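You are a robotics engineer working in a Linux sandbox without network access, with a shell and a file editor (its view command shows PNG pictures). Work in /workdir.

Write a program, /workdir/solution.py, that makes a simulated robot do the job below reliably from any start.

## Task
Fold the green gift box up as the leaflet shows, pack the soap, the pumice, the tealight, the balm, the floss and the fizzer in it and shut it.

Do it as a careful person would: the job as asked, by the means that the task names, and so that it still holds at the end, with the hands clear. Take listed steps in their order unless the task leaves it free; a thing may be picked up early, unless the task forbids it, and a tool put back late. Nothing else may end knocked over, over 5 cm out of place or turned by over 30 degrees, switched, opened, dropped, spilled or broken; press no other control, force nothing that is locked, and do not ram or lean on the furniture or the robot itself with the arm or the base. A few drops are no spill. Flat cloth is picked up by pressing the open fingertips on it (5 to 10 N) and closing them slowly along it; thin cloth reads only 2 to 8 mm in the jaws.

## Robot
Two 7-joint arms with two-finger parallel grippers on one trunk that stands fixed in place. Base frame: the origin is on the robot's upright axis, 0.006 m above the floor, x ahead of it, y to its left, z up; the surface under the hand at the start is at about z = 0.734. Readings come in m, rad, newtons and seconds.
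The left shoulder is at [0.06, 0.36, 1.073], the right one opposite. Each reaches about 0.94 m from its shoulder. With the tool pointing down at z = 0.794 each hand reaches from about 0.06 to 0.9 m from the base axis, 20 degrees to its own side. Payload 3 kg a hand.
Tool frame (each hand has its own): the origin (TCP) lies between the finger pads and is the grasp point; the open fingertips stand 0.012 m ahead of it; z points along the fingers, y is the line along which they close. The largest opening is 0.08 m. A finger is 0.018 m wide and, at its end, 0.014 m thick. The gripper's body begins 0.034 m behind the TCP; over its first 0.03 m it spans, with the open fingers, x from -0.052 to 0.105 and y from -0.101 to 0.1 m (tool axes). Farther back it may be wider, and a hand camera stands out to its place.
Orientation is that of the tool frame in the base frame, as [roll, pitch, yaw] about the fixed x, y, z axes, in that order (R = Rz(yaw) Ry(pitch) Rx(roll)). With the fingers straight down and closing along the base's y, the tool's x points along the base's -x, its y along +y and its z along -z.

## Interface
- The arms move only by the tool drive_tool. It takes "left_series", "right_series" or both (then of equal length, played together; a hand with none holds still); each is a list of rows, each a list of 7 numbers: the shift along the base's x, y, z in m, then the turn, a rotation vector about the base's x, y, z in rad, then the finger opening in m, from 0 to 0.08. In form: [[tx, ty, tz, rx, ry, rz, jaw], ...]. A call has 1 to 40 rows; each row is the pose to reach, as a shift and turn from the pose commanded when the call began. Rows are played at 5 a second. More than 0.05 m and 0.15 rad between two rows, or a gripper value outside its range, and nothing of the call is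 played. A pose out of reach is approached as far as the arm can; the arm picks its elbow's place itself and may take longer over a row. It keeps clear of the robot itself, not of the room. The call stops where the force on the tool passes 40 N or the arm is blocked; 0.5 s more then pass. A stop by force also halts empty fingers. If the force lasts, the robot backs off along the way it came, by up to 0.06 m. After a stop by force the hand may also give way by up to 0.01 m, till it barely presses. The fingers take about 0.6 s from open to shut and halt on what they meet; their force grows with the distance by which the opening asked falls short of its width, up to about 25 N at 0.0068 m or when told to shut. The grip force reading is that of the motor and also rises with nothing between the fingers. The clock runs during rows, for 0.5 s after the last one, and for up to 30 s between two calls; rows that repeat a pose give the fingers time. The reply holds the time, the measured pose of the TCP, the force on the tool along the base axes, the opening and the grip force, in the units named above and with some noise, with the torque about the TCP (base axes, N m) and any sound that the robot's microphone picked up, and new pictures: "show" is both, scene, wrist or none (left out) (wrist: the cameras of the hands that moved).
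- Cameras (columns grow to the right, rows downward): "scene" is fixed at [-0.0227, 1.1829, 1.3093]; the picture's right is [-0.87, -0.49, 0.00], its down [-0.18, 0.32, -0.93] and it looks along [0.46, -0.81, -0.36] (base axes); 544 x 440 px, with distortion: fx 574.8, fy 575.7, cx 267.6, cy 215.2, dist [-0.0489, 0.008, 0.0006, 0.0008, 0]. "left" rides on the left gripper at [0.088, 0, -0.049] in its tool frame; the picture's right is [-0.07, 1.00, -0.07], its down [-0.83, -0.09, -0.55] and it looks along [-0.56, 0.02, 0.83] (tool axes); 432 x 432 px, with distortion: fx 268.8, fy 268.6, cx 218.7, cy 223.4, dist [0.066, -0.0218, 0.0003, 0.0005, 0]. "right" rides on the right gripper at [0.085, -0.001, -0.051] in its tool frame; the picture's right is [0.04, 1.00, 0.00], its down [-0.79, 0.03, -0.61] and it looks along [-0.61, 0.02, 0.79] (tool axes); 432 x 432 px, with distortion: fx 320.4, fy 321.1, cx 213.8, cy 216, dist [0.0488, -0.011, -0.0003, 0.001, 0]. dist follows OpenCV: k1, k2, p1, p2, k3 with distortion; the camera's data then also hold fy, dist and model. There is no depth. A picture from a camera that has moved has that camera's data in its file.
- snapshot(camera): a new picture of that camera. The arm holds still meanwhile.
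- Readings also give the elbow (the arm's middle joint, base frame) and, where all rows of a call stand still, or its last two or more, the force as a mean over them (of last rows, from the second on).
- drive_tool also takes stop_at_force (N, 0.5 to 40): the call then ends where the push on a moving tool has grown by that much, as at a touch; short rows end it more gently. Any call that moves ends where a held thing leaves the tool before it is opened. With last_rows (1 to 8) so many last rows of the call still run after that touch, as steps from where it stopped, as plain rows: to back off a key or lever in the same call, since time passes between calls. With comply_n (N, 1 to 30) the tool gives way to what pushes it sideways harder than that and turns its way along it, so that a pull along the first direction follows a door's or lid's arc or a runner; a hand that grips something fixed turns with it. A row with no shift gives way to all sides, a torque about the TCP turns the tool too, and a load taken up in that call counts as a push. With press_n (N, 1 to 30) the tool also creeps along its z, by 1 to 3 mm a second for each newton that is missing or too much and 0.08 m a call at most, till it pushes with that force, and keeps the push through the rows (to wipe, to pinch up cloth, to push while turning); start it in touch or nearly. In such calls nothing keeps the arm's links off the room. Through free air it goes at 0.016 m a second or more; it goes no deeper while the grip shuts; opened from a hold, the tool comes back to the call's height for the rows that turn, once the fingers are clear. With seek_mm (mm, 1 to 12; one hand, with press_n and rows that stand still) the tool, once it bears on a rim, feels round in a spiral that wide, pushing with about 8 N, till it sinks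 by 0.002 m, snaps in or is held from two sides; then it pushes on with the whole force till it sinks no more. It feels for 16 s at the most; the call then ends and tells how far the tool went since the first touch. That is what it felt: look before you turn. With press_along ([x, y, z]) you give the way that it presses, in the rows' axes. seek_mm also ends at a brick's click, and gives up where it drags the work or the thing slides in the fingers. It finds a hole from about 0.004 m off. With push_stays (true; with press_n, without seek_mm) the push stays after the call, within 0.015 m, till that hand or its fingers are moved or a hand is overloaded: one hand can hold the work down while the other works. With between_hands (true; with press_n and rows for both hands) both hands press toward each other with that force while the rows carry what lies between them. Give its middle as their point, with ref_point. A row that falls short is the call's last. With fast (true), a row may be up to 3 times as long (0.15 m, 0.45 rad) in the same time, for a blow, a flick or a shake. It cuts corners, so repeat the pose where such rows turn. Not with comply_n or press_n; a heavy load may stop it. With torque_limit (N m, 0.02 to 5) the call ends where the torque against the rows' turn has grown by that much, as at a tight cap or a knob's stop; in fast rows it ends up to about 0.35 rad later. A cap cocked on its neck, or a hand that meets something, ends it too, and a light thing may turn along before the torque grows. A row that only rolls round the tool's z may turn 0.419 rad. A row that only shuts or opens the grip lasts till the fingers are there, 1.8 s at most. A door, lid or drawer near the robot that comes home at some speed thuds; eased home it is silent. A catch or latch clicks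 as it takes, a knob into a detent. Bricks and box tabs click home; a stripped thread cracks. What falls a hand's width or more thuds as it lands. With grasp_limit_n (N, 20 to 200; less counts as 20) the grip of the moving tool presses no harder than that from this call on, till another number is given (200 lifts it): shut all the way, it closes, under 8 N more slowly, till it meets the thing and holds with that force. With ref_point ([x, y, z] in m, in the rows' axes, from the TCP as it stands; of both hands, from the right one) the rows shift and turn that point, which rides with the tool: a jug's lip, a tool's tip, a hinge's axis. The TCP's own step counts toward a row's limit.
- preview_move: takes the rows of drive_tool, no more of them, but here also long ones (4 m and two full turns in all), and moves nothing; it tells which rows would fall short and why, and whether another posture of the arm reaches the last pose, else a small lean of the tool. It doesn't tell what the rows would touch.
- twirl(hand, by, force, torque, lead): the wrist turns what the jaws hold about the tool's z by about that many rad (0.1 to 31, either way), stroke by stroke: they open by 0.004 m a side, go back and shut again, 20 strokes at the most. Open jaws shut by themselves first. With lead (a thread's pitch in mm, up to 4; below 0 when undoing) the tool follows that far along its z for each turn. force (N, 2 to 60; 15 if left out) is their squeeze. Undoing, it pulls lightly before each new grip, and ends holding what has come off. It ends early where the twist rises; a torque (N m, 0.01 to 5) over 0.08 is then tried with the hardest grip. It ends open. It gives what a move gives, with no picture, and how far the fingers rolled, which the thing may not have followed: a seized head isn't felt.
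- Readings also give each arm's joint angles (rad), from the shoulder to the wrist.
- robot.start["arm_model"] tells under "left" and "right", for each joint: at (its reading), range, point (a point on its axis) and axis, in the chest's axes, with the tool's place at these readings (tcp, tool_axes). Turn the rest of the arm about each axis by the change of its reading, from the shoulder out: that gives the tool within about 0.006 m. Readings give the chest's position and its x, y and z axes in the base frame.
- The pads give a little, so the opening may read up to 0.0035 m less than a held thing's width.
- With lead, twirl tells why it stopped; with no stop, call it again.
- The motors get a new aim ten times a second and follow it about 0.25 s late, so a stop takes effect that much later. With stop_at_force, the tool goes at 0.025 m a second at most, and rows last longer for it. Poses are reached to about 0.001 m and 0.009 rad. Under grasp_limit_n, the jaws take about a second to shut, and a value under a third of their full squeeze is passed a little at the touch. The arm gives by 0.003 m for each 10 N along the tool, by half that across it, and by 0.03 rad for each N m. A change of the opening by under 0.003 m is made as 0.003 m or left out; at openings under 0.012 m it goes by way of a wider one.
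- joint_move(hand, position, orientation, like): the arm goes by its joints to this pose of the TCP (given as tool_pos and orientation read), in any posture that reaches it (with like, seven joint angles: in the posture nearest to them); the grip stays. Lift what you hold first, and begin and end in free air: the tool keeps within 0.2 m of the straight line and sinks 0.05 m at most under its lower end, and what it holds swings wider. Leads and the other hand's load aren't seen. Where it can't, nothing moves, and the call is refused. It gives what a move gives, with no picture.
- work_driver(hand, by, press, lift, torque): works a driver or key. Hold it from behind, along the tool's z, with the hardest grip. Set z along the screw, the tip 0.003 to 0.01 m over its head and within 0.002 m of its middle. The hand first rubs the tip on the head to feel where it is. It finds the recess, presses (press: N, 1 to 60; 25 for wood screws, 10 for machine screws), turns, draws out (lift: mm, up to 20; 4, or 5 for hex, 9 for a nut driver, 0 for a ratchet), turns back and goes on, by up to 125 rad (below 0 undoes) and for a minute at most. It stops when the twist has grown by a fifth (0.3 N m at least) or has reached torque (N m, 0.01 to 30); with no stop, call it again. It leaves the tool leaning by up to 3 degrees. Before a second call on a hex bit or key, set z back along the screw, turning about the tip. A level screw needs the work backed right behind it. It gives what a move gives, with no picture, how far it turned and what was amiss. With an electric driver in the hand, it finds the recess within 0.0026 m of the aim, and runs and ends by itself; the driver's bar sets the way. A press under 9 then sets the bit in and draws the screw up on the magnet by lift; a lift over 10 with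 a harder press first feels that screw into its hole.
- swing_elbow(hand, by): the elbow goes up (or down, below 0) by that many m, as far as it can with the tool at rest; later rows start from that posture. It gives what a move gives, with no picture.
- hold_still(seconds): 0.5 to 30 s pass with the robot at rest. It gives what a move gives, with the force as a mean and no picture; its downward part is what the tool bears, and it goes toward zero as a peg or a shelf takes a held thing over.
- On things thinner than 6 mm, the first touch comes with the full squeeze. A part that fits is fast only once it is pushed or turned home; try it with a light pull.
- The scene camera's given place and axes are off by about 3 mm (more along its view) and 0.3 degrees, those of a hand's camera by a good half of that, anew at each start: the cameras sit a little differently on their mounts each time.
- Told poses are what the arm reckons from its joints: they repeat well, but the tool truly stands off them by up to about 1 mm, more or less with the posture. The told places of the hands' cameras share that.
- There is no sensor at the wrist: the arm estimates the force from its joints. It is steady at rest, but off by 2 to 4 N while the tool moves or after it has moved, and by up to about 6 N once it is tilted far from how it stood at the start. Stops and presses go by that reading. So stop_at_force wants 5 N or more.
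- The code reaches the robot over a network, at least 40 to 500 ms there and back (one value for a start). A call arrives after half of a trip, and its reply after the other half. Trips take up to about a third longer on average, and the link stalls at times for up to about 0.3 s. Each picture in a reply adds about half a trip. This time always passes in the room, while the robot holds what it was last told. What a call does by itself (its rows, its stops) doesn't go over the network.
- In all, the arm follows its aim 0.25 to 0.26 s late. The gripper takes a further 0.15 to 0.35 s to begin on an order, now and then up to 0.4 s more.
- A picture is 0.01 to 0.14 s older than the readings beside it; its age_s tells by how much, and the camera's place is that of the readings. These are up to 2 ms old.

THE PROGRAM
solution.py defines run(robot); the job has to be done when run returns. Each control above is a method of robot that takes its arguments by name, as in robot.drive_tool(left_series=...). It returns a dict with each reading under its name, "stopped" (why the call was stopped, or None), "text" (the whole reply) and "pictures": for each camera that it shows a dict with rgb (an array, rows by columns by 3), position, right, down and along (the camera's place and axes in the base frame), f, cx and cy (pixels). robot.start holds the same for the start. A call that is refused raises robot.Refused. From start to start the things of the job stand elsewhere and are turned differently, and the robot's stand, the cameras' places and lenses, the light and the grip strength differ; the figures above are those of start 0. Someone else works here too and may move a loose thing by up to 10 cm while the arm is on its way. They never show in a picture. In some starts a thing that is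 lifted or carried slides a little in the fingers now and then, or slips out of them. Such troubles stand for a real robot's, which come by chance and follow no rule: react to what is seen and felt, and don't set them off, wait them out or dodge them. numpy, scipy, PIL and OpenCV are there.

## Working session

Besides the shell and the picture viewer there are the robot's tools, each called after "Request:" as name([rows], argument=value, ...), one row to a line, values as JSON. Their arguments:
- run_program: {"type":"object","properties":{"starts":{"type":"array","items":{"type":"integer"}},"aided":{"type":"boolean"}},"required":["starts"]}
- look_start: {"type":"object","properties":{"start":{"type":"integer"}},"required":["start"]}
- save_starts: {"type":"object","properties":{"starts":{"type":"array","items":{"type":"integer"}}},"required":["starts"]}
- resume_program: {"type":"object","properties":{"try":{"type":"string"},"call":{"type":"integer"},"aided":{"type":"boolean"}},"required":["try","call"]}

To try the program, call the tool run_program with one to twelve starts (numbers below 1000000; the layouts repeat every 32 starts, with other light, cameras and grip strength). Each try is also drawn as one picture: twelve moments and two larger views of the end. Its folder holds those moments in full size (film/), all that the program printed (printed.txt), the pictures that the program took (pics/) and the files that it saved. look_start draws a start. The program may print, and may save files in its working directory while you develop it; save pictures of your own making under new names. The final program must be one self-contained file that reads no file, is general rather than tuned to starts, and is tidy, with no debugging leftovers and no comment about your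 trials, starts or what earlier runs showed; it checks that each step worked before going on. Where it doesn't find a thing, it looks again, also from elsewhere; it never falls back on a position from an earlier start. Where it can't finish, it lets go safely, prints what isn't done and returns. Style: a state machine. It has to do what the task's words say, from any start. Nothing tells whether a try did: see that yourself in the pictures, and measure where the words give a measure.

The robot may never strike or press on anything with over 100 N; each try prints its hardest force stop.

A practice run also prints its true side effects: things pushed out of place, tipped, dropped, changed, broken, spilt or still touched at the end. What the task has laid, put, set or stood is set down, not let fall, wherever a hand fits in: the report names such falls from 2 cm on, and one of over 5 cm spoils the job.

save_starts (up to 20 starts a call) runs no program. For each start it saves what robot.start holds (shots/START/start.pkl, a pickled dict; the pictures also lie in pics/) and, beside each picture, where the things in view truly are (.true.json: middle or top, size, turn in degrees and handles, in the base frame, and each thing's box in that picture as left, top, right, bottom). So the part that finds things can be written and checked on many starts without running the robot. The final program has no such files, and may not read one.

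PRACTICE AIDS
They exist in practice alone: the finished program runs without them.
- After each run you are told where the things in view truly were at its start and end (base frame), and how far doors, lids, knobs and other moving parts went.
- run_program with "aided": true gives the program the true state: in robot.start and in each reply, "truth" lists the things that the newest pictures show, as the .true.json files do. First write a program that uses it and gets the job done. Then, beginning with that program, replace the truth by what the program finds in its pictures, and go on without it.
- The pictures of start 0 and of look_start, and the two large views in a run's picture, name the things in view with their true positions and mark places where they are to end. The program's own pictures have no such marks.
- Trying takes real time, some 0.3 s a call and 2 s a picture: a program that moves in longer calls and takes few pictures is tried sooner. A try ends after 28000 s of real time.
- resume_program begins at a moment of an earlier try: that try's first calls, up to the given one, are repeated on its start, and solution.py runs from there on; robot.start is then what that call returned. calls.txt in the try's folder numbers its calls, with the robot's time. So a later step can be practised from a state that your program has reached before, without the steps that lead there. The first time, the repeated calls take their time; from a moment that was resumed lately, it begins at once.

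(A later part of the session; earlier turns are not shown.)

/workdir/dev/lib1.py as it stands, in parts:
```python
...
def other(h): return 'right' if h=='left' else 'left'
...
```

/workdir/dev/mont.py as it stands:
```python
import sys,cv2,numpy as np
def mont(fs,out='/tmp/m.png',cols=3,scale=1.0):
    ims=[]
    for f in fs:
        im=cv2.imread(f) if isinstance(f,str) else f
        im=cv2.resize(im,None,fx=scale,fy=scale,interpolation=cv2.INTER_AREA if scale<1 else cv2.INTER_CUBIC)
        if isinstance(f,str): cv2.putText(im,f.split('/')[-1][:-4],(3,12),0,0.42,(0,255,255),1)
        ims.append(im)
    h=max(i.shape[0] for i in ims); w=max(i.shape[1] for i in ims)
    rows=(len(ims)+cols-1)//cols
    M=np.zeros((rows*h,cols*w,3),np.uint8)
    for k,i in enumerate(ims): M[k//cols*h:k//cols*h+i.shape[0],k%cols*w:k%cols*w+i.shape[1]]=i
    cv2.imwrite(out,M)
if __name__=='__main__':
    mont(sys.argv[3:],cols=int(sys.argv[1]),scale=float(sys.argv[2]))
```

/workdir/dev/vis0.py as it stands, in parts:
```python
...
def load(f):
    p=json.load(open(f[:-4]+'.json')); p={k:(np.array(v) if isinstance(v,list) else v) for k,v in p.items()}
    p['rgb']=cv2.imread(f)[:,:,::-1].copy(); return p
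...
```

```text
truly, at the start (base frame, m): green gift box middle [0.627, 0.002, 0.748], turned -174.0 degrees; soap middle [0.673, 0.228, 0.756], turned 77.0 degrees; green gift box inside top [0.627, 0.0, 0.75], turned -174.0 degrees; pumice middle [0.608, -0.335, 0.756], turned -113.0 degrees; tealight middle [0.509, 0.273, 0.756], turned 127.0 degrees; balm middle [0.458, 0.15, 0.755], turned 116.0 degrees; floss middle [0.497, -0.197, 0.756], turned -106.0 degrees; fizzer middle [0.807, -0.287, 0.756], turned 113.0 degrees; green gift box right lid wing middle [0.545, -0.172, 0.748], turned to 0.0 degrees (shut 90.0, open 0.0); green gift box inner wall middle [0.613, 0.129, 0.748], turned to 0.0 degrees (shut 90.0, open 0.0); green gift box lid flap middle [0.653, -0.231, 0.748], turned to 0.0 degrees (shut 90.0, open 0.0); green gift box wall top middle [0.615, 0.107, 0.748], turned to -0.0 degrees (shut 90.0, open 0.0); green gift box front wall middle [0.618, 0.085, 0.748], turned to -0.0 degrees (shut 90.0, open 0.0); green gift box right front ear middle [0.508, 0.073, 0.748], turned to 0.0 degrees (shut 90.0, open 0.0); green gift box lid middle [0.645, -0.158, 0.748], turned to -0.0 degrees (shut 90.0, open 0.0); green gift box right back ear middle [0.527, -0.092, 0.748], turned to 0.0 degrees (shut 90.0, open 0.0)
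truly, at the end (base frame, m): green gift box middle [0.627, 0.002, 0.748], turned -174.0 degrees; soap middle [0.673, 0.228, 0.756], turned 77.0 degrees; green gift box inside top [0.627, 0.0, 0.75], turned -174.0 degrees; pumice middle [0.608, -0.335, 0.756], turned -113.0 degrees; tealight middle [0.509, 0.273, 0.756], turned 127.0 degrees; balm middle [0.458, 0.15, 0.755], turned 116.0 degrees; floss middle [0.497, -0.197, 0.756], turned -106.0 degrees; fizzer middle [0.807, -0.287, 0.756], turned 113.0 degrees; green gift box left lid wing middle [0.746, -0.149, 0.748], turned to 0.0 degrees (shut 90.0, open 0.0); green gift box lid flap middle [0.653, -0.231, 0.748], turned to 0.0 degrees (shut 90.0, open 0.0); green gift box lid middle [0.645, -0.158, 0.748], turned to -0.0 degrees (shut 90.0, open 0.0); green gift box left back ear middle [0.746, -0.068, 0.748], turned to 0.0 degrees (shut 90.0, open 0.0); leaflet middle [1.026, -0.147, 0.88], turned -77.0 degrees; green gift box back wall middle [0.636, -0.081, 0.748], turned to -0.0 degrees (shut 90.0, open 0.0); green gift box inner wall middle [0.613, 0.129, 0.748], turned to 0.0 degrees (shut 90.0, open 0.0); green gift box right lid wing middle [0.545, -0.172, 0.748], turned to 0.0 degrees (shut 90.0, open 0.0)
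truly, parts that move: green gift box right lid wing turns from 90 (shut) to 0 (open) degrees: 0 at the start, 0 to 0 on the way, 0 at the end; green gift box inner wall turns from 90 (shut) to 0 (open) degrees: 0 at the start, 0 to 0 on the way, 0 at the end; green gift box lid flap turns from 90 (shut) to 0 (open) degrees: 0 at the start, 0 to 0 on the way, 0 at the end; green gift box wall top turns from 90 (shut) to 0 (open) degrees: -0 at the start, -0 to -0 on the way, -0 at the end; green gift box front wall turns from 90 (shut) to 0 (open) degrees: -0 at the start, -0 to -0 on the way, -0 at the end; green gift box right front ear turns from 90 (shut) to 0 (open) degrees: 0 at the start, 0 to 0 on the way, 0 at the end; green gift box lid turns from 90 (shut) to 0 (open) degrees: -0 at the start, -0 to -0 on the way, -0 at the end; green gift box right back ear turns from 90 (shut) to 0 (open) degrees: 0 at the start, 0 to 0 on the way, 0 at the end

start 14: the program ran to its end; ended at 36 s after 18 calls; force stops 0; side effects: none; picture: runs/044_start14/film.png
truly, at the start (base frame, m): green gift box middle [0.658, 0.029, 0.742], turned 91.0 degrees; soap middle [0.807, -0.185, 0.75], turned -36.0 degrees; green gift box inside top [0.656, 0.029, 0.744], turned 91.0 degrees; pumice middle [0.647, 0.226, 0.75], turned -170.0 degrees; tealight middle [0.692, -0.32, 0.749], turned 51.0 degrees; balm middle [0.565, 0.241, 0.75], turned 11.0 degrees; floss middle [0.776, 0.305, 0.749], turned 130.0 degrees; fizzer middle [0.673, -0.192, 0.75], turned -7.0 degrees; green gift box right lid wing middle [0.493, 0.127, 0.742], turned to 0.0 degrees (shut 90.0, open 0.0); green gift box right back ear middle [0.574, 0.138, 0.742], turned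 to 0.0 degrees (shut 90.0, open 0.0); green gift box right side middle [0.656, 0.139, 0.742], turned to -0.0 degrees (shut 90.0, open 0.0); green gift box lid middle [0.496, 0.027, 0.742], turned to -0.0 degrees (shut 90.0, open 0.0); green gift box left back ear middle [0.577, -0.083, 0.742], turned to 0.0 degrees (shut 90.0, open 0.0); green gift box left side middle [0.659, -0.082, 0.742], turned to 0.0 degrees (shut 90.0, open 0.0); green gift box back wall middle [0.574, 0.028, 0.742], turned to -0.0 degrees (shut 90.0, open 0.0); green gift box lid flap middle [0.423, 0.026, 0.742], turned to -0.0 degrees (shut 90.0, open 0.0)
truly, at the end (base frame, m): green gift box middle [0.658, 0.029, 0.742], turned 91.0 degrees; soap middle [0.807, -0.185, 0.75], turned -36.0 degrees; green gift box inside top [0.656, 0.029, 0.744], turned 91.0 degrees; pumice middle [0.647, 0.226, 0.75], turned -170.0 degrees; tealight middle [0.692, -0.32, 0.749], turned 51.0 degrees; balm middle [0.565, 0.241, 0.75], turned 11.0 degrees; floss middle [0.776, 0.305, 0.749], turned 130.0 degrees; fizzer middle [0.673, -0.192, 0.75], turned -7.0 degrees; green gift box left side middle [0.659, -0.082, 0.742], turned to 0.0 degrees (shut 90.0, open 0.0); green gift box left front ear middle [0.743, -0.081, 0.742], turned to 0.0 degrees (shut 90.0, open 0.0); green gift box left back ear middle [0.577, -0.083, 0.742], turned to 0.0 degrees (shut 90.0, open 0.0); green gift box left lid wing middle [0.495, -0.074, 0.742], turned to 0.0 degrees (shut 90.0, open 0.0); green gift box front wall middle [0.741, 0.03, 0.742], turned to -0.0 degrees (shut 90.0, open 0.0); green gift box wall top middle [0.763, 0.03, 0.742], turned to 0.0 degrees (shut 90.0, open 0.0); green gift box back wall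 middle [0.574, 0.028, 0.742], turned to -0.0 degrees (shut 90.0, open 0.0); green gift box inner wall middle [0.785, 0.03, 0.742], turned to 0.0 degrees (shut 90.0, open 0.0)
truly, parts that move: green gift box right lid wing turns from 90 (shut) to 0 (open) degrees: 0 at the start, 0 to 0 on the way, 0 at the end; green gift box right back ear turns from 90 (shut) to 0 (open) degrees: 0 at the start, 0 to 0 on the way, 0 at the end; green gift box right side turns from 90 (shut) to 0 (open) degrees: -0 at the start, -0 to -0 on the way, -0 at the end; green gift box lid turns from 90 (shut) to 0 (open) degrees: -0 at the start, -0 to -0 on the way, -0 at the end; green gift box left back ear turns from 90 (shut) to 0 (open) degrees: 0 at the start, 0 to 0 on the way, 0 at the end; green gift box left side turns from 90 (shut) to 0 (open) degrees: 0 at the start, 0 to 0 on the way, 0 at the end; green gift box back wall turns from 90 (shut) to 0 (open) degrees: -0 at the start, -0 to -0 on the way, -0 at the end; green gift box lid flap turns from 90 (shut) to 0 (open) degrees: -0 at the start, -0 to -0 on the way, -0 at the end

start 15: the program ran to its end; ended at 36 s after 18 calls; force stops 0; side effects: none; picture: runs/044_start15/film.png
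truly, at the start (base frame, m): green gift box middle [0.484, -0.066, 0.735], turned -77.0 degrees; soap middle [0.469, -0.408, 0.743], turned -76.0 degrees; green gift box inside top [0.486, -0.066, 0.737], turned -77.0 degrees; pumice middle [0.609, 0.369, 0.743], turned -143.0 degrees; tealight middle [0.402, 0.122, 0.741], turned -146.0 degrees; balm middle [0.445, 0.201, 0.742], turned -64.0 degrees; floss middle [0.54, -0.289, 0.743], turned 108.0 degrees; fizzer middle [0.587, 0.159, 0.743], turned 88.0 degrees; green gift box right back ear middle [0.59, -0.154, 0.735], turned to 0.0 degrees (shut 90.0, open 0.0); green gift box right side middle [0.51, -0.174, 0.735], turned to 0.0 degrees (shut 90.0, open 0.0); green gift box right lid wing middle [0.667, -0.126, 0.735], turned to 0.0 degrees (shut 90.0, open 0.0); green gift box back wall middle [0.565, -0.047, 0.735], turned to -0.0 degrees (shut 90.0, open 0.0); green gift box right front ear middle [0.428, -0.193, 0.735], turned to 0.0 degrees (shut 90.0, open 0.0); green gift box lid middle [0.641, -0.028, 0.735], turned to -0.0 degrees (shut 90.0, open 0.0); green gift box front wall middle [0.403, -0.085, 0.735], turned to -0.0 degrees (shut 90.0, open 0.0); green gift box wall top middle [0.381, -0.091, 0.735], turned to -0.0 degrees (shut 90.0, open 0.0)
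truly, at the end (base frame, m): green gift box middle [0.484, -0.066, 0.735], turned -77.0 degrees; soap middle [0.469, -0.408, 0.743], turned -76.0 degrees; green gift box inside top [0.486, -0.066, 0.737], turned -77.0 degrees; pumice middle [0.609, 0.369, 0.743], turned -143.0 degrees; tealight middle [0.402, 0.122, 0.741], turned -146.0 degrees; balm middle [0.445, 0.201, 0.742], turned -64.0 degrees; floss middle [0.54, -0.289, 0.743], turned 108.0 degrees; fizzer middle [0.587, 0.159, 0.743], turned 88.0 degrees; green gift box left lid wing middle [0.62, 0.07, 0.735], turned to 0.0 degrees (shut 90.0, open 0.0); green gift box left back ear middle [0.539, 0.061, 0.735], turned to 0.0 degrees (shut 90.0, open 0.0); green gift box left side middle [0.458, 0.042, 0.735], turned to 0.0 degrees (shut 90.0, open 0.0); green gift box lid middle [0.641, -0.028, 0.735], turned to -0.0 degrees (shut 90.0, open 0.0); green gift box back wall middle [0.565, -0.047, 0.735], turned to -0.0 degrees (shut 90.0, open 0.0); green gift box right front ear middle [0.428, -0.193, 0.735], turned to 0.0 degrees (shut 90.0, open 0.0); green gift box lid flap middle [0.713, -0.011, 0.735], turned to 0.0 degrees (shut 90.0, open 0.0); green gift box right side middle [0.51, -0.174, 0.735], turned to 0.0 degrees (shut 90.0, open 0.0)
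truly, parts that move: green gift box right back ear turns from 90 (shut) to 0 (open) degrees: 0 at the start, 0 to 0 on the way, 0 at the end; green gift box right side turns from 90 (shut) to 0 (open) degrees: 0 at the start, 0 to 0 on the way, 0 at the end; green gift box right lid wing turns from 90 (shut) to 0 (open) degrees: 0 at the start, 0 to 0 on the way, 0 at the end; green gift box back wall turns from 90 (shut) to 0 (open) degrees: -0 at the start, -0 to -0 on the way, -0 at the end; green gift box right front ear turns from 90 (shut) to 0 (open) degrees: 0 at the start, 0 to 0 on the way, 0 at the end; green gift box lid turns from 90 (shut) to 0 (open) degrees: -0 at the start, -0 to -0 on the way, -0 at the end; green gift box front wall turns from 90 (shut) to 0 (open) degrees: -0 at the start, -0 to -0 on the way, -0 at the end; green gift box wall top turns from 90 (shut) to 0 (open) degrees: -0 at the start, -0 to -0 on the way, -0 at the end
```

```bash
cd /workdir && cat runs/044_start{3,5,8}/log.txt | cut -c1-260; cat > dev/ortho.py <<'E'
import pickle,numpy as np,cv2,glob,sys
from mont import mont
def proj(p,P):
    d=np.asarray(P)/1000-p['position']; z=d@p['along']; x=d@p['right']/z; y=d@p['down']/z
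    k1,k2,p1,p2,k3=p['dist']; r=x*x+y*y; g=1+k1*r+k2*r*r
    u=(x*g+2*p1*x*y+p2*(r+2*x*x))*p['f']+p['cx']; v=(y*g+p1*(r+2*y*y)+2*p2*x*y)*p['fy']+p['cy']
    return u,v,r
ims=[]
for f in sorted(glob.glob('/workdir/runs/044_*/data.pkl')):
    D=pickle.load(open(f,'rb')); z=D['T']['box']['centre'][2]*1000-1.5
    X,Y=np.meshgrid(np.arange(1100,200,-3.),np.arange(750,-750,-3.),indexing='ij'); P=np.dstack([X,Y,X*0+z]); best=np.full(X.shape,9.); im=np.zeros(X.shape+(3,),np.uint8)
    for p in D['survey']:
        u,v,r=proj(p,P); r=r+(v>300)*2; ok=(u>0)&(u<431)&(v>0)&(v<431)&(r<best)&(r%2<1.4); best[ok]=r[ok]
        im[ok]=cv2.remap(p['rgb'],u.astype('f4'),v.astype('f4'),1)[ok]
    ims.append(im[...,::-1].copy())
mont(ims)
E
cd dev; python ortho.py
```

```text
   TEXT 9 ['left hand out of reach, approached as far as the arm can: row 10 (row 10: the arm is stretched; short by 0.008 m and 0.017 rad)']
   TEXT 8 ['right hand out of reach, approached as far as the arm can: row 8 (row 8: the arm is stretched; short by 0.021 m and 0.105 rad)']
   TEXT 9 ['left hand out of reach, approached as far as the arm can: row 11 (row 11: the arm is stretched; short by 0.016 m and 0.0 rad)']
```

View /tmp/m.png

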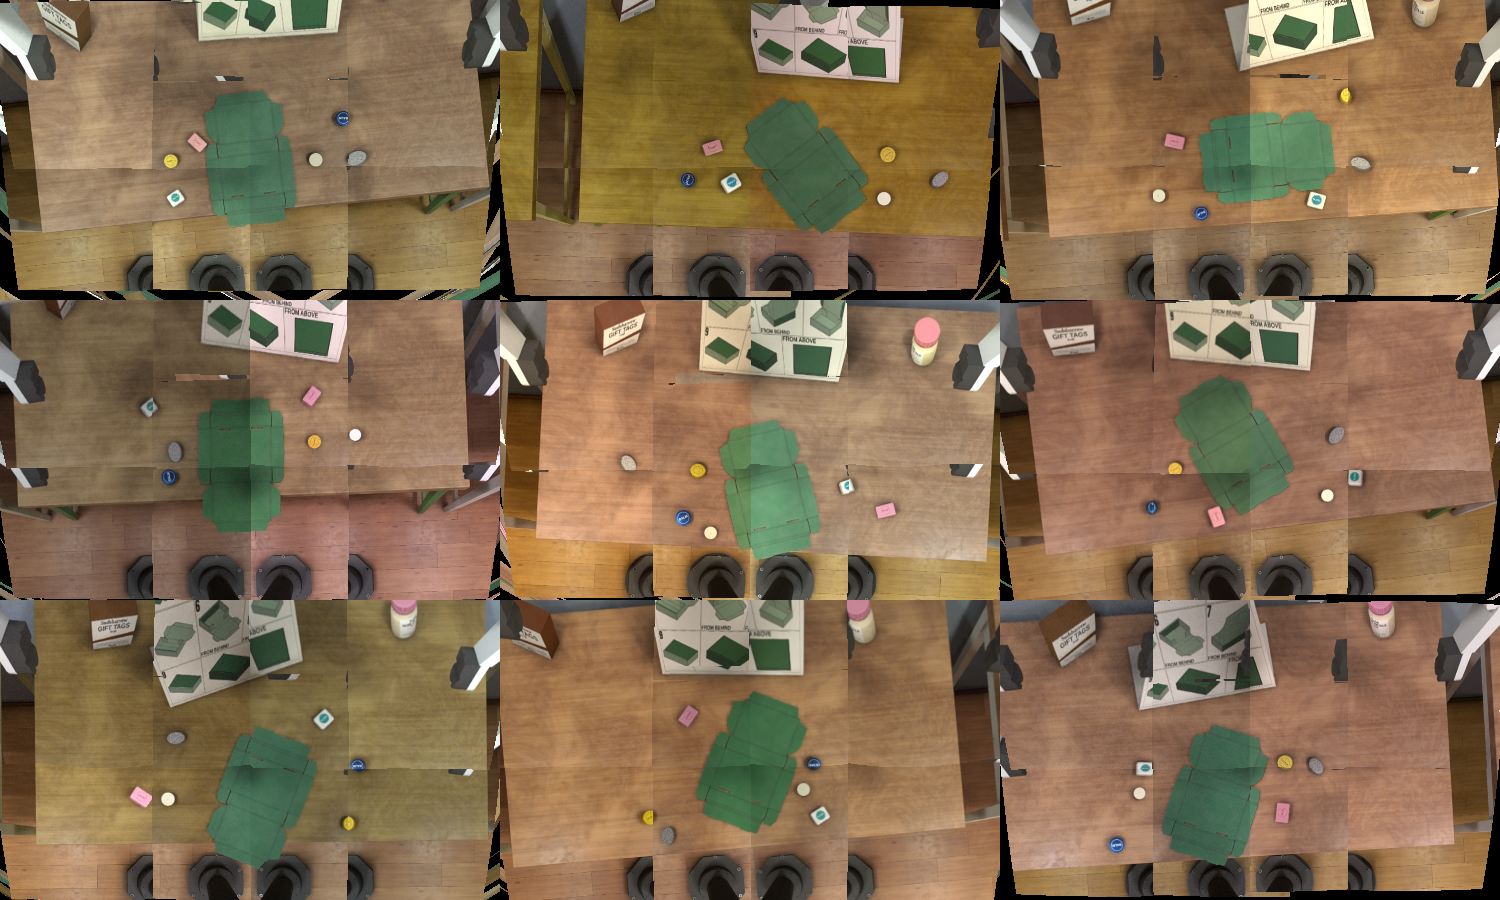

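```bash
cd /workdir/dev && python - <<'E'
import pickle,glob,numpy as np
from mont import mont
ims=[]
Ds=[pickle.load(open(f,'rb')) for f in sorted(glob.glob('/workdir/runs/044_*/data.pkl'))]
for n in ('soap','pumice','tealight','balm','floss','fizzer'):
    for D in Ds: ims.append(D['close'][n][0]['rgb'][100:310,110:320,::-1].copy())
mont(ims,cols=9,scale=0.8)
m=Ds[0]['start']['arm_model']['left']; print(m)
E
```

```text
{'at': [0.16127, 0.01292, 0.09215, 2.07118, -0.0014, 1.05784, 0.25429], 'range': [[-2.86234, 2.86234], [-1.72788, 1.72788], [-2.86234, 2.86234], [0.10472, 3.03687], [-2.86234, 2.86234], [-0.57596, 3.12414], [-3.64774, 2.07694]], 'point': [[0.06, 0.36, 0.0], [0.06, 0.36, 0.0], [0.064, 0.3593, 0.316], [0.1439, 0.3387, 0.3149], [0.5069, 0.2444, 0.1982], [0.5069, 0.2444, 0.1982], [0.592, 0.2223, 0.0912]], 'axis': [[0.0, 0.0, -1.0], [0.1607, 0.987, 0.0], [-0.0127, 0.0021, -0.9999], [0.2508, 0.968, -0.0012], [-0.8432, 0.2191, 0.491], [0.2515, 0.9679, 0.0001], [0.0002, -0.0002, 1.0]], 'slides': [False, False, False, False, False, False, False], 'tcp': [0.592, 0.2223, -0.0088], 'tool_axes': [[-1.0, -0.0001, 0.0002], [-0.0001, 1.0, 0.0002], [-0.0002, 0.0002, -1.0]]}
```

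View /tmp/m.png

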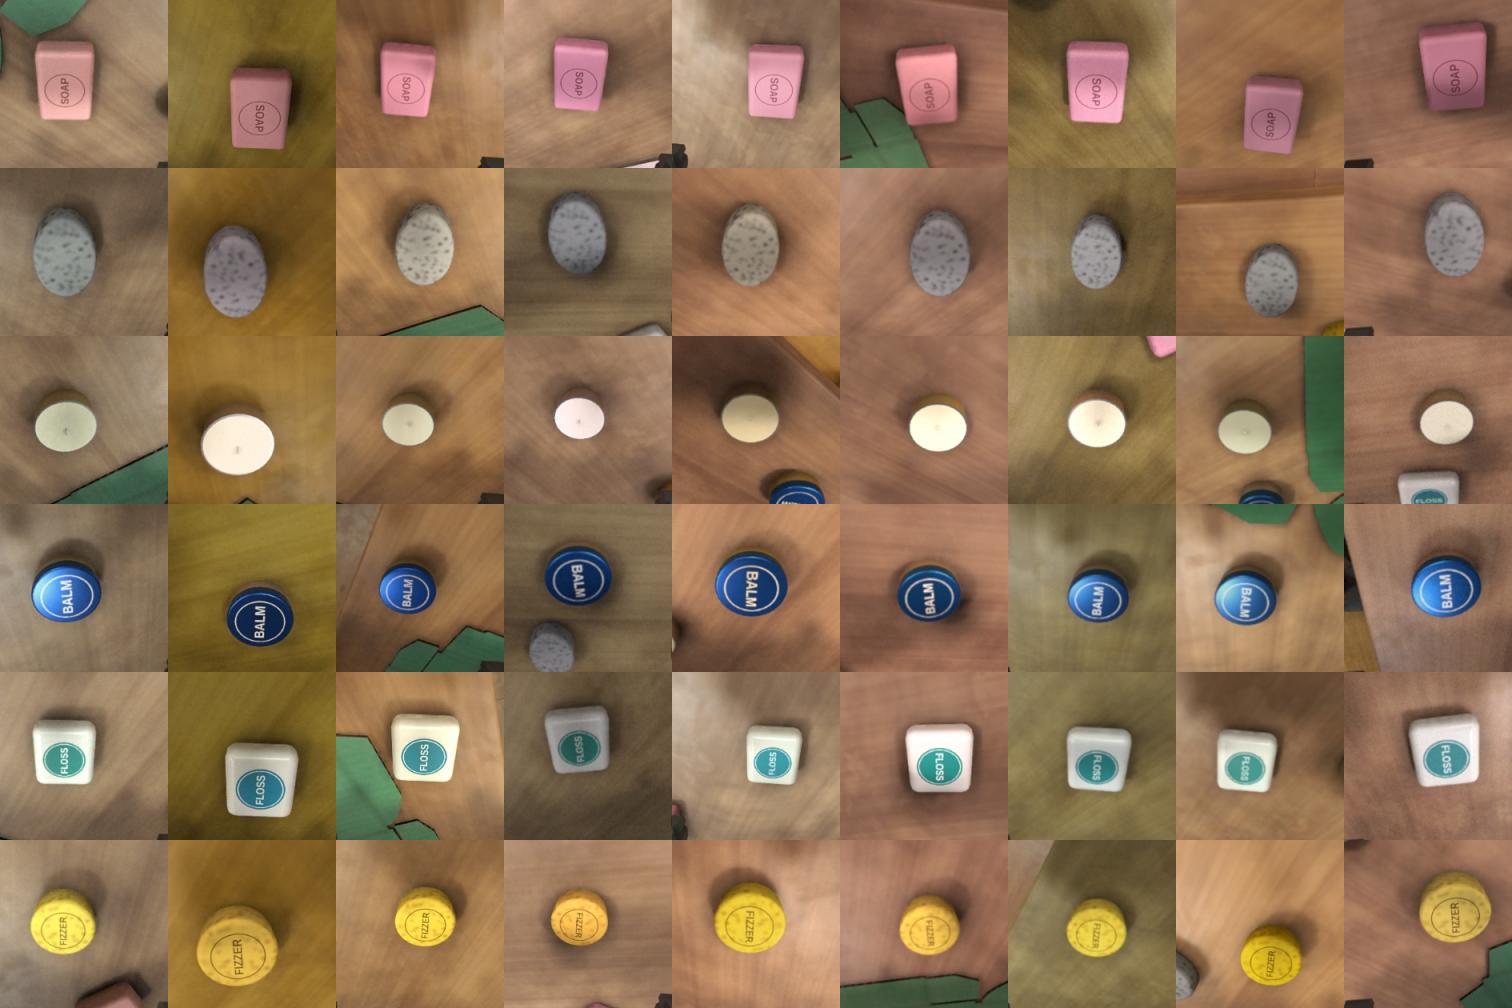

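```bash
mkdir -p /workdir/src && cd /workdir/src && cat > a_geometry.py <<'E'
"""Fold the green gift box, pack the six things in it and shut it.

Lengths are in mm and angles in degrees. The box's own frame has its origin on the table under
the middle of its floor, x to the right and y toward the lid. A hand's pose is the vector
[x, y, z, heading, tilt, roll, jaw]; the heading is the side on which its camera stands.
"""
import itertools
from dataclasses import dataclass, replace

import cv2
import numpy as np
from scipy.ndimage import map_coordinates
from scipy.optimize import least_squares, minimize
from scipy.spatial.transform import Rotation

HANDS = ('left', 'right')
FLIP = np.diag([1.0, -1.0, -1.0])
TIP, HALF, THICK = 12.0, 8.7, 13.5      # a fingertip's lead on the TCP, half width and thickness


# ---------------------------------------------------------------- geometry

def vec(*values):
    return np.array(values, float)


def unit(v):
    return v / np.linalg.norm(v, axis=-1, keepdims=True)


def cosd(angle):
    return np.cos(np.radians(angle))


def sind(angle):
    return np.sin(np.radians(angle))


def wrap(angle, period=360):
    return (angle + period / 2) % period - period / 2


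def rz(angle):
    c, s = cosd(angle), sind(angle)
    return np.array([[c, -s, 0], [s, c, 0], [0, 0, 1]])


def axes(q):
    """The tool's axes in a pose."""
    return Rotation.from_euler('ZYX', q[3:6], degrees=True).as_matrix() @ FLIP


def angles(tool_axes, near):
    """Heading (the one nearest to `near`), tilt and roll of these tool axes."""
    heading, tilt, roll = Rotation.from_matrix(tool_axes @ FLIP).as_euler('ZYX', degrees=True)
    return near + wrap(heading - near), tilt, roll


def pose(point, heading=180, tilt=0, roll=0, jaw=0, at=(0, 0, TIP)):
    """The pose that puts the tool's point `at` on `point`."""
    q = vec(0, 0, 0, heading, tilt, roll, jaw)
    q[:3] = np.asarray(point) - axes(q) @ at
    return q


def shifted(q, shift):
    return np.r_[q[:3] + shift, q[3:]]


def opened(q, jaw):
    return np.r_[q[:6], np.clip(jaw, 0, 80)]


def swung(q, point, axis, angle):
    """The pose turned about a line."""
    turn = Rotation.from_rotvec(np.radians(angle) * axis).as_matrix()
    return np.r_[point + turn @ (q[:3] - point), angles(turn @ axes(q), q[3]), q[6]]


class Frame:
    """A frame that lies on the table."""

    def __init__(self, origin, yaw):
        self.origin, self.yaw, self.turn = np.array(origin, float), yaw, rz(yaw)

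    def point(self, x, y, z=0):
        return self.origin + self.turn @ vec(x, y, z)

    def local(self, points):
        return (points - self.origin) @ self.turn

    def toward(self, other, share):
        return Frame(self.origin + share * (other.origin - self.origin),
                     self.yaw + share * wrap(other.yaw - self.yaw))

    def side(self, k, x, y, z, tilt=0, jaw=0, at=(0, 0, TIP), roll=0, swing=0):
        """A pose of the hand on side k (-1 left, 1 right), mirrored for the left one.

        Unswung, the camera points outward; `at` is (outward, toward the lid, along the fingers).
        """
        heading = 180 + wrap(self.yaw + 90) + k * (90 + swing)
        return pose(self.point(k * x, y, z), heading, tilt, k * roll, jaw, (at[0], -k * at[1], at[2]))


class View:
    """A picture with its camera."""

    def __init__(self, picture):
        self.rgb = np.asarray(picture['rgb'], np.float32)
        self.eye = 1000 * np.asarray(picture['position'], float)
        self.axes = np.column_stack([picture['right'], picture['down'], picture['along']])
        self.focal = vec(picture['f'], picture.get('fy', picture['f']))
        self.centre = vec(picture['cx'], picture['cy'])
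        self.dist = picture.get('dist', np.zeros(5))
        r, g, b = np.moveaxis(np.log(cv2.GaussianBlur(self.rgb, (0, 0), 0.7) + 8), 2, 0)
        self.green = np.clip(np.minimum(g - r - 0.17, g - b + 0.2) / 0.15, -1, 1)

    def project(self, points):
        seen = (points - self.eye) @ self.axes
        x, y = np.moveaxis(np.clip(seen[..., :2] / np.maximum(seen[..., 2:], 1), -1.3, 1.3), -1, 0)
        k1, k2, p1, p2, k3 = self.dist
        r = x * x + y * y
        gain = 1 + r * (k1 + r * (k2 + r * k3))
        return self.centre + self.focal * np.stack(
            [x * gain + 2 * p1 * x * y + p2 * (r + 2 * x * x),
             y * gain + 2 * p2 * x * y + p1 * (r + 2 * y * y)], -1)

    def shows(self, pixels, margin=2):
        return np.all((pixels > margin) & (pixels < vec(*self.rgb.shape[1::-1]) - 1 - margin), -1)

    def greenness(self, pixels):
        return map_coordinates(self.green, [pixels[..., 1], pixels[..., 0]], order=1, mode='nearest')

    def plan(self, image, xs, ys, z):
        """The image laid out on a level plane (rows along x), and where it is known."""
        x, y = np.meshgrid(xs, ys, indexing='ij')
        pixels = self.project(np.dstack([x, y, np.full(x.shape, z)])).astype(np.float32)
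        return (cv2.remap(image, pixels, None, cv2.INTER_LINEAR, borderMode=cv2.BORDER_REPLICATE),
                self.shows(pixels))


def find_table_edge(groups, z):
    """The frame on the table's front edge: the line that each group of views shows as an edge."""
    xs, ys = np.arange(230, 620, 1.5), np.arange(-540, 541, 6.0)
    slopes = np.tan(np.radians(np.arange(-10, 10.1, 0.2)))
    rows = np.arange(len(xs))[:, None] + slopes[:, None, None] * ys / 1.5
    columns = np.broadcast_to(np.arange(len(ys)), rows.shape)
    scores = []
    for group in groups:
        total, count = 0, 0
        for view in group:
            image, known = view.plan(view.rgb, xs, ys, z)
            image = np.log(cv2.GaussianBlur(image, (0, 0), 1.0) + 8)
            rise = np.linalg.norm(np.gradient(image, axis=0), axis=2)
            total, count = total + np.tanh(rise / 0.06) * known, count + known
        total, count = (map_coordinates(np.float32(a), [rows, columns], order=1).sum(2) for a in (total, count))
        scores.append((total + 10) / (count + 30))
    slope, row = np.unravel_index(np.argmax(np.prod(scores, 0)), scores[0].shape)
    return Frame((xs[row], 0, z), -90 - np.degrees(np.arctan(slopes[slope])))


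E
cat > b_box.py <<'E'
# ---------------------------------------------------------------- seeing the box

SIDE = {-1: 'left', 1: 'right'}


class Panel:
    """One convex piece of the 3 mm card as it lies in the flat blank; its first edge is its crease."""

    def __init__(self, parent, corners, creases=(0,)):
        self.parent = parent
        self.corners = np.c_[np.array(corners, float), np.zeros(len(corners))]
        steps = np.roll(self.corners, -1, 0) - self.corners
        outward = unit(np.cross(steps, (0, 0, 1)))
        outward *= np.sign(outward[0] @ (self.corners[0] - self.corners.mean(0)))
        self.axis = np.cross((0, 0, 1), outward[0])
        self.solid = np.r_[self.corners + (0, 0, 1.5), self.corners - (0, 0, 1.5)]
        self.normals = np.r_[outward, [(0, 0, 1), (0, 0, -1)]]
        self.offsets = np.r_[np.sum(outward * self.corners, 1), 1.5, 1.5]
        self.is_green = np.r_[np.isin(np.arange(len(corners)), creases), True, True]
        counts = np.maximum(np.linalg.norm(steps, axis=1) // 4, 1).astype(int)
        edge = np.repeat(np.arange(len(corners)), counts)
        share = np.concatenate([(np.arange(n) + 0.5) / n for n in counts])
        self.rim = self.corners[edge] + share[:, None] * steps[edge]
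        self.rim_along, self.rim_out = unit(steps)[edge], outward[edge]

    def hit(self, eye, rays):
        """How far along each ray it meets the card, and whether the card is green there."""
        slope = rays @ self.normals.T + 1e-9
        reach = (self.offsets - self.normals @ eye) / slope
        entry = np.where(slope < 0, reach, -np.inf)
        met = entry.max(1) < np.where(slope > 0, reach, np.inf).min(1)
        return np.where(met, entry.max(1), np.inf), met & self.is_green[entry.argmax(1)]


def cut_blank():
    def strip(parent, y0, y1, half0, half1, creases=(0, 2)):
        return Panel(parent, [(-half0, y0), (half0, y0), (half1, y1), (-half1, y1)], creases)

    panels = {'floor': strip(None, -64, 64, 91.5, 91.5, range(4)),
              'front': strip('floor', -64, -102, 92.5, 92.5),
              'top': strip('front', -102, -109, 88, 88),
              'inner': strip('top', -109, -144, 88, 85.5, (0,)),
              'back': strip('floor', 64, 102, 91.5, 91.5),
              'lid': strip('back', 102, 220.3, 86.7, 86.7, range(4)),
              'flap': strip('lid', 220.3, 249, 81, 70.5, (0,))}
    for k, side in SIDE.items():
        for name, parent, corners, creases in (
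                ('side', 'floor', [(91.5, -61), (91.5, 61), (128.5, 61), (128.5, -61)], (0, 1, 3)),
                ('front ear', f'{side} side', [(95, -61), (126.7, -61), (126.7, -89), (117.5, -109), (95, -109)], (0,)),
                ('back ear', f'{side} side', [(95, 61), (126.7, 61), (126.7, 87), (117.5, 106), (95, 106)], (0,)),
                ('wing', 'lid', [(86.7, 107.5), (86.7, 213), (116, 202), (116, 141), (108, 126), (99, 114)], (0,))):
            panels[f'{side} {name}'] = Panel(parent, np.array(corners) * (k, 1), creases)
    return panels


PANELS = cut_blank()


class Box(Frame):
    """The box's place on the table and the angle of each crease."""

    def __init__(self, origin, yaw, folds=None):
        super().__init__(origin, yaw)
        self.folds = dict(folds or dict.fromkeys(PANELS, 0.0))

    def changed(self, names, change):
        """The box after a change of x, y, yaw and the named creases."""
        folds = {name: self.folds[name] + by for name, by in zip(names, change[3:])}
        return Box(self.origin + (*change[:2], 0), self.yaw + change[2], self.folds | folds)

    def frames(self):
        """The turn and shift that carry each panel from the flat blank into the room."""
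        frames = {None: (self.turn, self.origin + (0, 0, 1.5))}
        turns = Rotation.from_rotvec([p.axis * self.folds[n] for n, p in PANELS.items()], degrees=True)
        for (name, panel), fold in zip(PANELS.items(), turns.as_matrix()):
            turn, shift = frames[panel.parent]
            frames[name] = turn @ fold, shift + turn @ (panel.corners[0] - fold @ panel.corners[0])
        del frames[None]
        return frames

    def solids(self):
        return [PANELS[name].solid @ turn.T + shift for name, (turn, shift) in self.frames().items()]

    def cover(self, views):
        """How much more green than other ground the box's shape covers in the views."""
        solids, total = self.solids(), 0
        ends = np.cumsum([len(solid) for solid in solids])[:-1]
        for view in views:
            green = view.green[::2, ::2]
            mask = np.zeros(green.shape, np.uint8)
            for pixels in np.split(np.int32(8 * view.project(np.concatenate(solids))), ends):
                cv2.fillConvexPoly(mask, cv2.convexHull(pixels), 1, shift=4)
            total += green[mask > 0].sum()
        return total

    def edges(self, view, names=PANELS):
        """Where the view should show green ending: rim points by panel, pixels, outward normals."""
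        frames, owners, rims, points, steps = self.frames(), [], [], [], []
        for name in names:
            panel, (turn, shift) = PANELS[name], frames[name]
            eye = (view.eye - shift) @ turn
            rim = panel.rim + (0, 0, 1.5 * np.sign(eye[2]))
            step = unit(np.cross(rim - eye, panel.rim_along))
            step *= np.sign(np.sum(step * panel.rim_out, 1, keepdims=True) + 1e-9)
            owners += [name] * len(rim)
            rims.append(rim)
            points.append(rim @ turn.T + shift)
            steps.append(step @ turn.T)
        owners, rims, points, steps = np.array(owners), *map(np.concatenate, (rims, points, steps))
        rays = np.r_[points - 1.3 * steps, points + 1.3 * steps] - view.eye
        reach, green = map(np.array, zip(*(PANELS[name].hit((view.eye - shift) @ turn, rays @ turn)
                                           for name, (turn, shift) in frames.items())))
        first = reach.argmin(0)
        inside, outside = np.split(green[first, np.arange(len(rays))], 2)
        pixels = view.project(points)
        keep = inside & ~outside & (np.array(list(frames))[first[:len(points)]] == owners) & view.shows(pixels, 6)
        return ({name: rims[keep & (owners == name)] for name in names}, pixels[keep],
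                unit(view.project((points + steps)[keep]) - pixels[keep]))

    def support(self, views, names=PANELS):
        """The share of these panels' expected edges that the views bear out."""
        gaps = np.concatenate([edge_gaps(view, *self.edges(view, names)[1:], 2.0) for view in views])
        return np.isfinite(gaps).sum() / (len(gaps) + 4)

    def snapped(self, views, names=()):
        """The box with its place and the named creases fitted to the nearest edges."""
        box = self
        for reach in (10, 6, 4, 3):
            targets = []
            for view in views:
                rims, pixels, normals = box.edges(view)
                gaps = edge_gaps(view, pixels, normals, reach)
                targets.append((view, rims, pixels + gaps[:, None] * normals, normals))

            def misfit(change):
                frames, parts = box.changed(names, change).frames(), [0.1 * change]
                for view, rims, found, normals in targets:
                    points = np.concatenate([rim @ frames[n][0].T + frames[n][1] for n, rim in rims.items()])
                    parts.append(np.nan_to_num(np.sum((view.project(points) - found) * normals, 1)))
                return np.concatenate(parts)

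            fit = least_squares(misfit, np.zeros(3 + len(names)), loss='cauchy', f_scale=reach / 3, max_nfev=12)
            box = box.changed(names, fit.x)
        return box

    def fitted(self, views, names=()):
        """The box that fits the views, searched for from this one."""
        box, best = self, self.cover(views)
        outer = [name for name in names if 'ear' not in name]
        for size in (8, 4, 2):
            moves = np.diag(size * np.r_[1, 1, 0.5, np.ones(len(outer))])
            for _ in range(12):
                before = best
                for move in np.r_[moves, -moves]:
                    trial = box.changed(outer, move)
                    cover = trial.cover(views)
                    if cover > best + 5:
                        box, best = trial, cover
                if best == before:
                    break
        box = box.snapped(views, outer)
        for name in names:
            if name.startswith(HANDS):
                trials = [Box(box.origin, box.yaw, box.folds | {name: angle}) for angle in range(0, 136, 3)]
                box = max(trials, key=lambda t: t.support(views, [name]) - abs(t.folds[name] - self.folds[name]) / 400)
        return box.snapped(views, names)


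def edge_gaps(view, pixels, normals, reach):
    """How far along each normal green ends in the picture; nan where it doesn't within reach."""
    steps = np.arange(-reach, reach + 0.1, 0.5)
    green = view.greenness(pixels[:, None] + steps[:, None] * normals[:, None])
    before, after = green[:, :-1], green[:, 1:]
    gaps = np.where((before > 0) & (after <= 0), steps[:-1] + 0.5 * before / np.maximum(before - after, 1e-6), np.inf)
    gaps = gaps[np.arange(len(gaps)), np.abs(gaps).argmin(1)]
    return np.where(np.isfinite(gaps), gaps, np.nan)


def find_blank(views, z):
    """The flat blank in these views of the table, or None."""
    xs, ys = np.arange(150, 1100, 4.0), np.arange(-750, 750, 4.0)
    plans = [view.plan(view.green, xs, ys, z + 3) for view in views]
    green = np.float32(sum(image * known for image, known in plans) / (0.01 + sum(known for _, known in plans)))
    found = []
    for yaw in range(-180, 180, 4):
        shape = np.zeros((141, 141), np.float32)
        for panel in PANELS.values():
            cv2.fillConvexPoly(shape, np.int32(np.round((panel.corners @ rz(yaw).T)[:, 1::-1] / 4 + 70)), 1)
        match = cv2.filter2D(green, -1, shape / shape.sum(), borderType=cv2.BORDER_CONSTANT)
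        row, column = np.unravel_index(match.argmax(), match.shape)
        found.append((match.max(), xs[row], ys[column], yaw))
    score, x, y, yaw = max(found)
    return Box((x, y, z), yaw).snapped(views) if score > 0.6 else None


E
cat > c_things.py <<'E'
# ---------------------------------------------------------------- seeing the things

@dataclass
class Kind:
    size: tuple         # length, width, height
    corner: float       # radius of the corners seen from above; None for an oval or a disc
    hue: tuple          # log(red / green) and log(green / blue) near the rim
    spread: tuple       # how far each of these strays under other light


KINDS = {'soap': Kind((54, 36, 18), 3, (0.43, -0.15), (0.2, 0.22)),
         'pumice': Kind((56, 37, 19.3), None, (0.03, 0.03), (0.12, 0.18)),
         'tealight': Kind((38, 38, 16), None, (0.04, 0.17), (0.12, 0.2)),
         'balm': Kind((43, 43, 18.3), None, (-0.55, -0.55), (0.5, 0.35)),
         'floss': Kind((46.3, 40.2, 17.2), 5, (0.0, 0.04), (0.12, 0.16)),
         'fizzer': Kind((42, 42, 19), None, (0.2, 1.35), (0.2, 0.7))}


@dataclass
class Thing:
    name: str
    place: np.ndarray   # the middle of its foot
    yaw: float = 0.0    # the direction of its length
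    scale: float = 1.0
    face: tuple = (0, 1, 2)     # which of its sizes lie along, across and upright
    score: float = 0.0

    @property
    def size(self):
        return self.scale * np.take(KINDS[self.name].size, self.face)

    @property
    def flat(self):
        return self.face[2] == 2

    @property
    def round(self):
        return self.size[0] == self.size[1]

    def outline(self, count=48):
        """Evenly spread points of its outline seen from above, and the normals there."""
        half, corner = self.size[:2] / 2, KINDS[self.name].corner if self.flat else 3
        turn = np.arange(1, 362, 2)
        ring = np.c_[cosd(turn), sind(turn)]
        points = ring * half if corner is None else np.sign(ring) * (half - corner) + corner * ring
        way = np.r_[0, np.cumsum(np.linalg.norm(np.diff(points, axis=0), axis=1))]
        marks = (np.arange(count) + 0.5) * way[-1] / count
        before, after = (np.c_[np.interp(marks + d, way, points[:, 0]), np.interp(marks + d, way, points[:, 1])]
                         @ rz(self.yaw)[:2, :2].T for d in (-0.3, 0.3))
        return self.place[:2] + (before + after) / 2, unit(after - before) @ ((0, -1), (1, 0))


class Patch:
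    """A square of a view, laid out at the height of the things' tops."""

    def __init__(self, view, middle, reach, height, cell):
        self.cell, self.floor = cell, middle[2]
        self.corner = middle[:2] - reach
        steps = np.arange(0, 2 * reach, cell)
        image, self.known = view.plan(view.rgb, self.corner[0] + steps, self.corner[1] + steps, self.floor + height)
        r, g, b = np.moveaxis(np.log(cv2.GaussianBlur(image, (0, 0), 0.9) + 12), 2, 0)
        self.hue = np.array([r - g, g - b])
        self.rise = np.array([np.gradient(a, cell) for a in ((r + g) / 2, 2.5 * (r - g), 1.5 * (g - b))])

    def read(self, images, points):
        cells = ((points - self.corner) / self.cell).T
        flat = images.reshape(-1, *self.known.shape)
        return np.reshape([map_coordinates(a, cells, order=1) for a in flat], (*images.shape[:-2], -1))

    def contrast(self, thing):
        """The contrast across each point of the thing's outline, less that along it."""
        points, normals = thing.outline()
        dx, dy = np.moveaxis(self.read(self.rise, points), 1, 0)
        nx, ny = normals.T
        return np.linalg.norm(dx * nx + dy * ny, axis=0) - np.linalg.norm(dy * nx - dx * ny, axis=0)

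    def search(self, name, face, allowed):
        """The best match of the thing's outline and colour among the allowed cells."""
        kind, plain, pad = KINDS[name], Thing(name, np.zeros(3), face=face), int(45 / self.cell)
        across = [np.linalg.norm(self.rise[:, 0] * cosd(a) + self.rise[:, 1] * sind(a), axis=0) for a in range(0, 180, 15)]
        sharp = [np.pad(np.float32(np.tanh(np.maximum(a - b, 0) / 0.05) * self.known), pad)
                 for a, b in zip(across, across[6:] + across[:6])]
        stray = np.sum(((np.moveaxis(self.hue, 0, 2) - kind.hue) / kind.spread) ** 2, 2)
        tint = np.pad(np.float32(self.known / (1 + (stray / 2.5) ** 2)), pad)
        size, best = len(self.known), replace(plain, score=-1)
        for yaw, scale in itertools.product([0] if plain.round else range(0, 180, 10), (0.94, 1, 1.06)):
            points, normals = replace(plain, yaw=yaw, scale=scale).outline(32)
            turns = np.round(np.degrees(np.arctan2(normals[:, 1], normals[:, 0])) / 15).astype(int) % 12
            rim, inner = (np.round(share * points / self.cell).astype(int) + pad for share in (1, 0.85))
            score = (sum(sharp[t][i:i + size, j:j + size] for t, (i, j) in zip(turns, rim)) / 32
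                     * sum(tint[i:i + size, j:j + size] for i, j in inner[::2]) / 16 * allowed)
            cell = np.unravel_index(score.argmax(), score.shape)
            if score[cell] > best.score:
                best = Thing(name, np.r_[self.corner + self.cell * vec(*cell), self.floor], yaw, scale, face, score[cell])
        return best

    def snapped(self, thing):
        """The thing moved onto the sharpest outline close by."""
        def moved(by):
            return replace(thing, place=thing.place + (*by[:2], 0), yaw=thing.yaw + 3 * by[2],
                           scale=np.clip(thing.scale + 0.03 * by[3], 0.87, 1.13))

        fit = minimize(lambda by: -np.mean(np.tanh(self.contrast(moved(by)) / 0.3)), np.zeros(4), method='Nelder-Mead',
                       options={'initial_simplex': np.r_[np.zeros((1, 4)), np.eye(4)], 'xatol': 0.05, 'fatol': 1e-3})
        return moved(fit.x)


E
cat > /workdir/dev/mk <<'E'
#!/bin/bash
cd /workdir; cat src/[a-z]_*.py > dev/main.py
E
chmod +x /workdir/dev/mk; /workdir/dev/mk; cd /workdir/dev; cat > v1.py <<'E'
from main import *
import pickle,glob,time
np.set_printoptions(precision=1,suppress=True,linewidth=200)
for f in sorted(glob.glob('/workdir/runs/044_*/data.pkl')):
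    D=pickle.load(open(f,'rb')); T=D['T']; z=T['box']['centre'][2]*1000-1.5; t=time.time()
    V=[View(p) for p in D['survey']]
    E=find_table_edge([V[:2]+V[6:],V[2:6]],z); B=find_blank(V,z)
    print(f.split('/')[3],E.origin[0],round(E.yaw,1),(B.origin-np.array(T['box']['centre'])*1000)[:2],round(wrap(B.yaw-T['box']['yaw']),1),round(B.support(V),2),E.local(B.origin)[:2],round(time.time()-t,1),[ (B.snapped([v]).origin-B.origin)[:2] for v in V[4:]])
E
python v1.py
```

```text
044_start1 468.5 -84.0 [-0.4 -1.6] 0.2 0.71 [ 13.6 104.3] 1.1 [array([ 1. , -0.6]), array([-1.3,  0.9]), array([ 1.2, -0.1]), array([-1.3,  0.9])]
044_start10 414.5 -92.0 [-1.  -0.4] -0.5 0.84 [188.  158.2] 1.0 [array([ 0.8, -1.5]), array([-0.6, -0.1]), array([ 0.7, -1.2]), array([ 1.1, -0. ])]
044_start11 432.5 -85.8 [0.4 0.5] 0.5 0.73 [ 11.8 194.6] 1.0 [array([ 2.1, -1. ]), array([-0.1, -0.1]), array([-1.1, -0.4]), array([0.1, 0.3])]
044_start14 512.0 -87.4 [-2.3 -0.9] -0.3 0.71 [-21.6 144.9] 1.0 [array([-0.7, -1.5]), array([2.6, 1.1]), array([-0.5,  0.1]), array([2.3, 0.1])]
044_start15 353.0 -93.0 [-1.7 -0.5] 0.5 0.79 [ 59.7 132.6] 1.1 [array([0.2, 0.4]), array([0.4, 2. ]), array([-1.9, -1. ]), array([-0.7,  0.5])]Traceback (most recent call last):
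  File "/workdir/dev/v1.py", line 8, in <module>
    print(f.split('/')[3],E.origin[0],round(E.yaw,1),(B.origin-np.array(T['box']['centre'])*1000)[:2],round(wrap(B.yaw-T['box']['yaw']),1),round(B.support(V),2),E.local(B.origin)[:2],round(time.time()-t,1),[ (B.snapped([v]).origin-B.origin)[:2] for v in V[4:]])
                                                      ^^^^^^^^
AttributeError: 'NoneType' object has no attribute 'origin'
```

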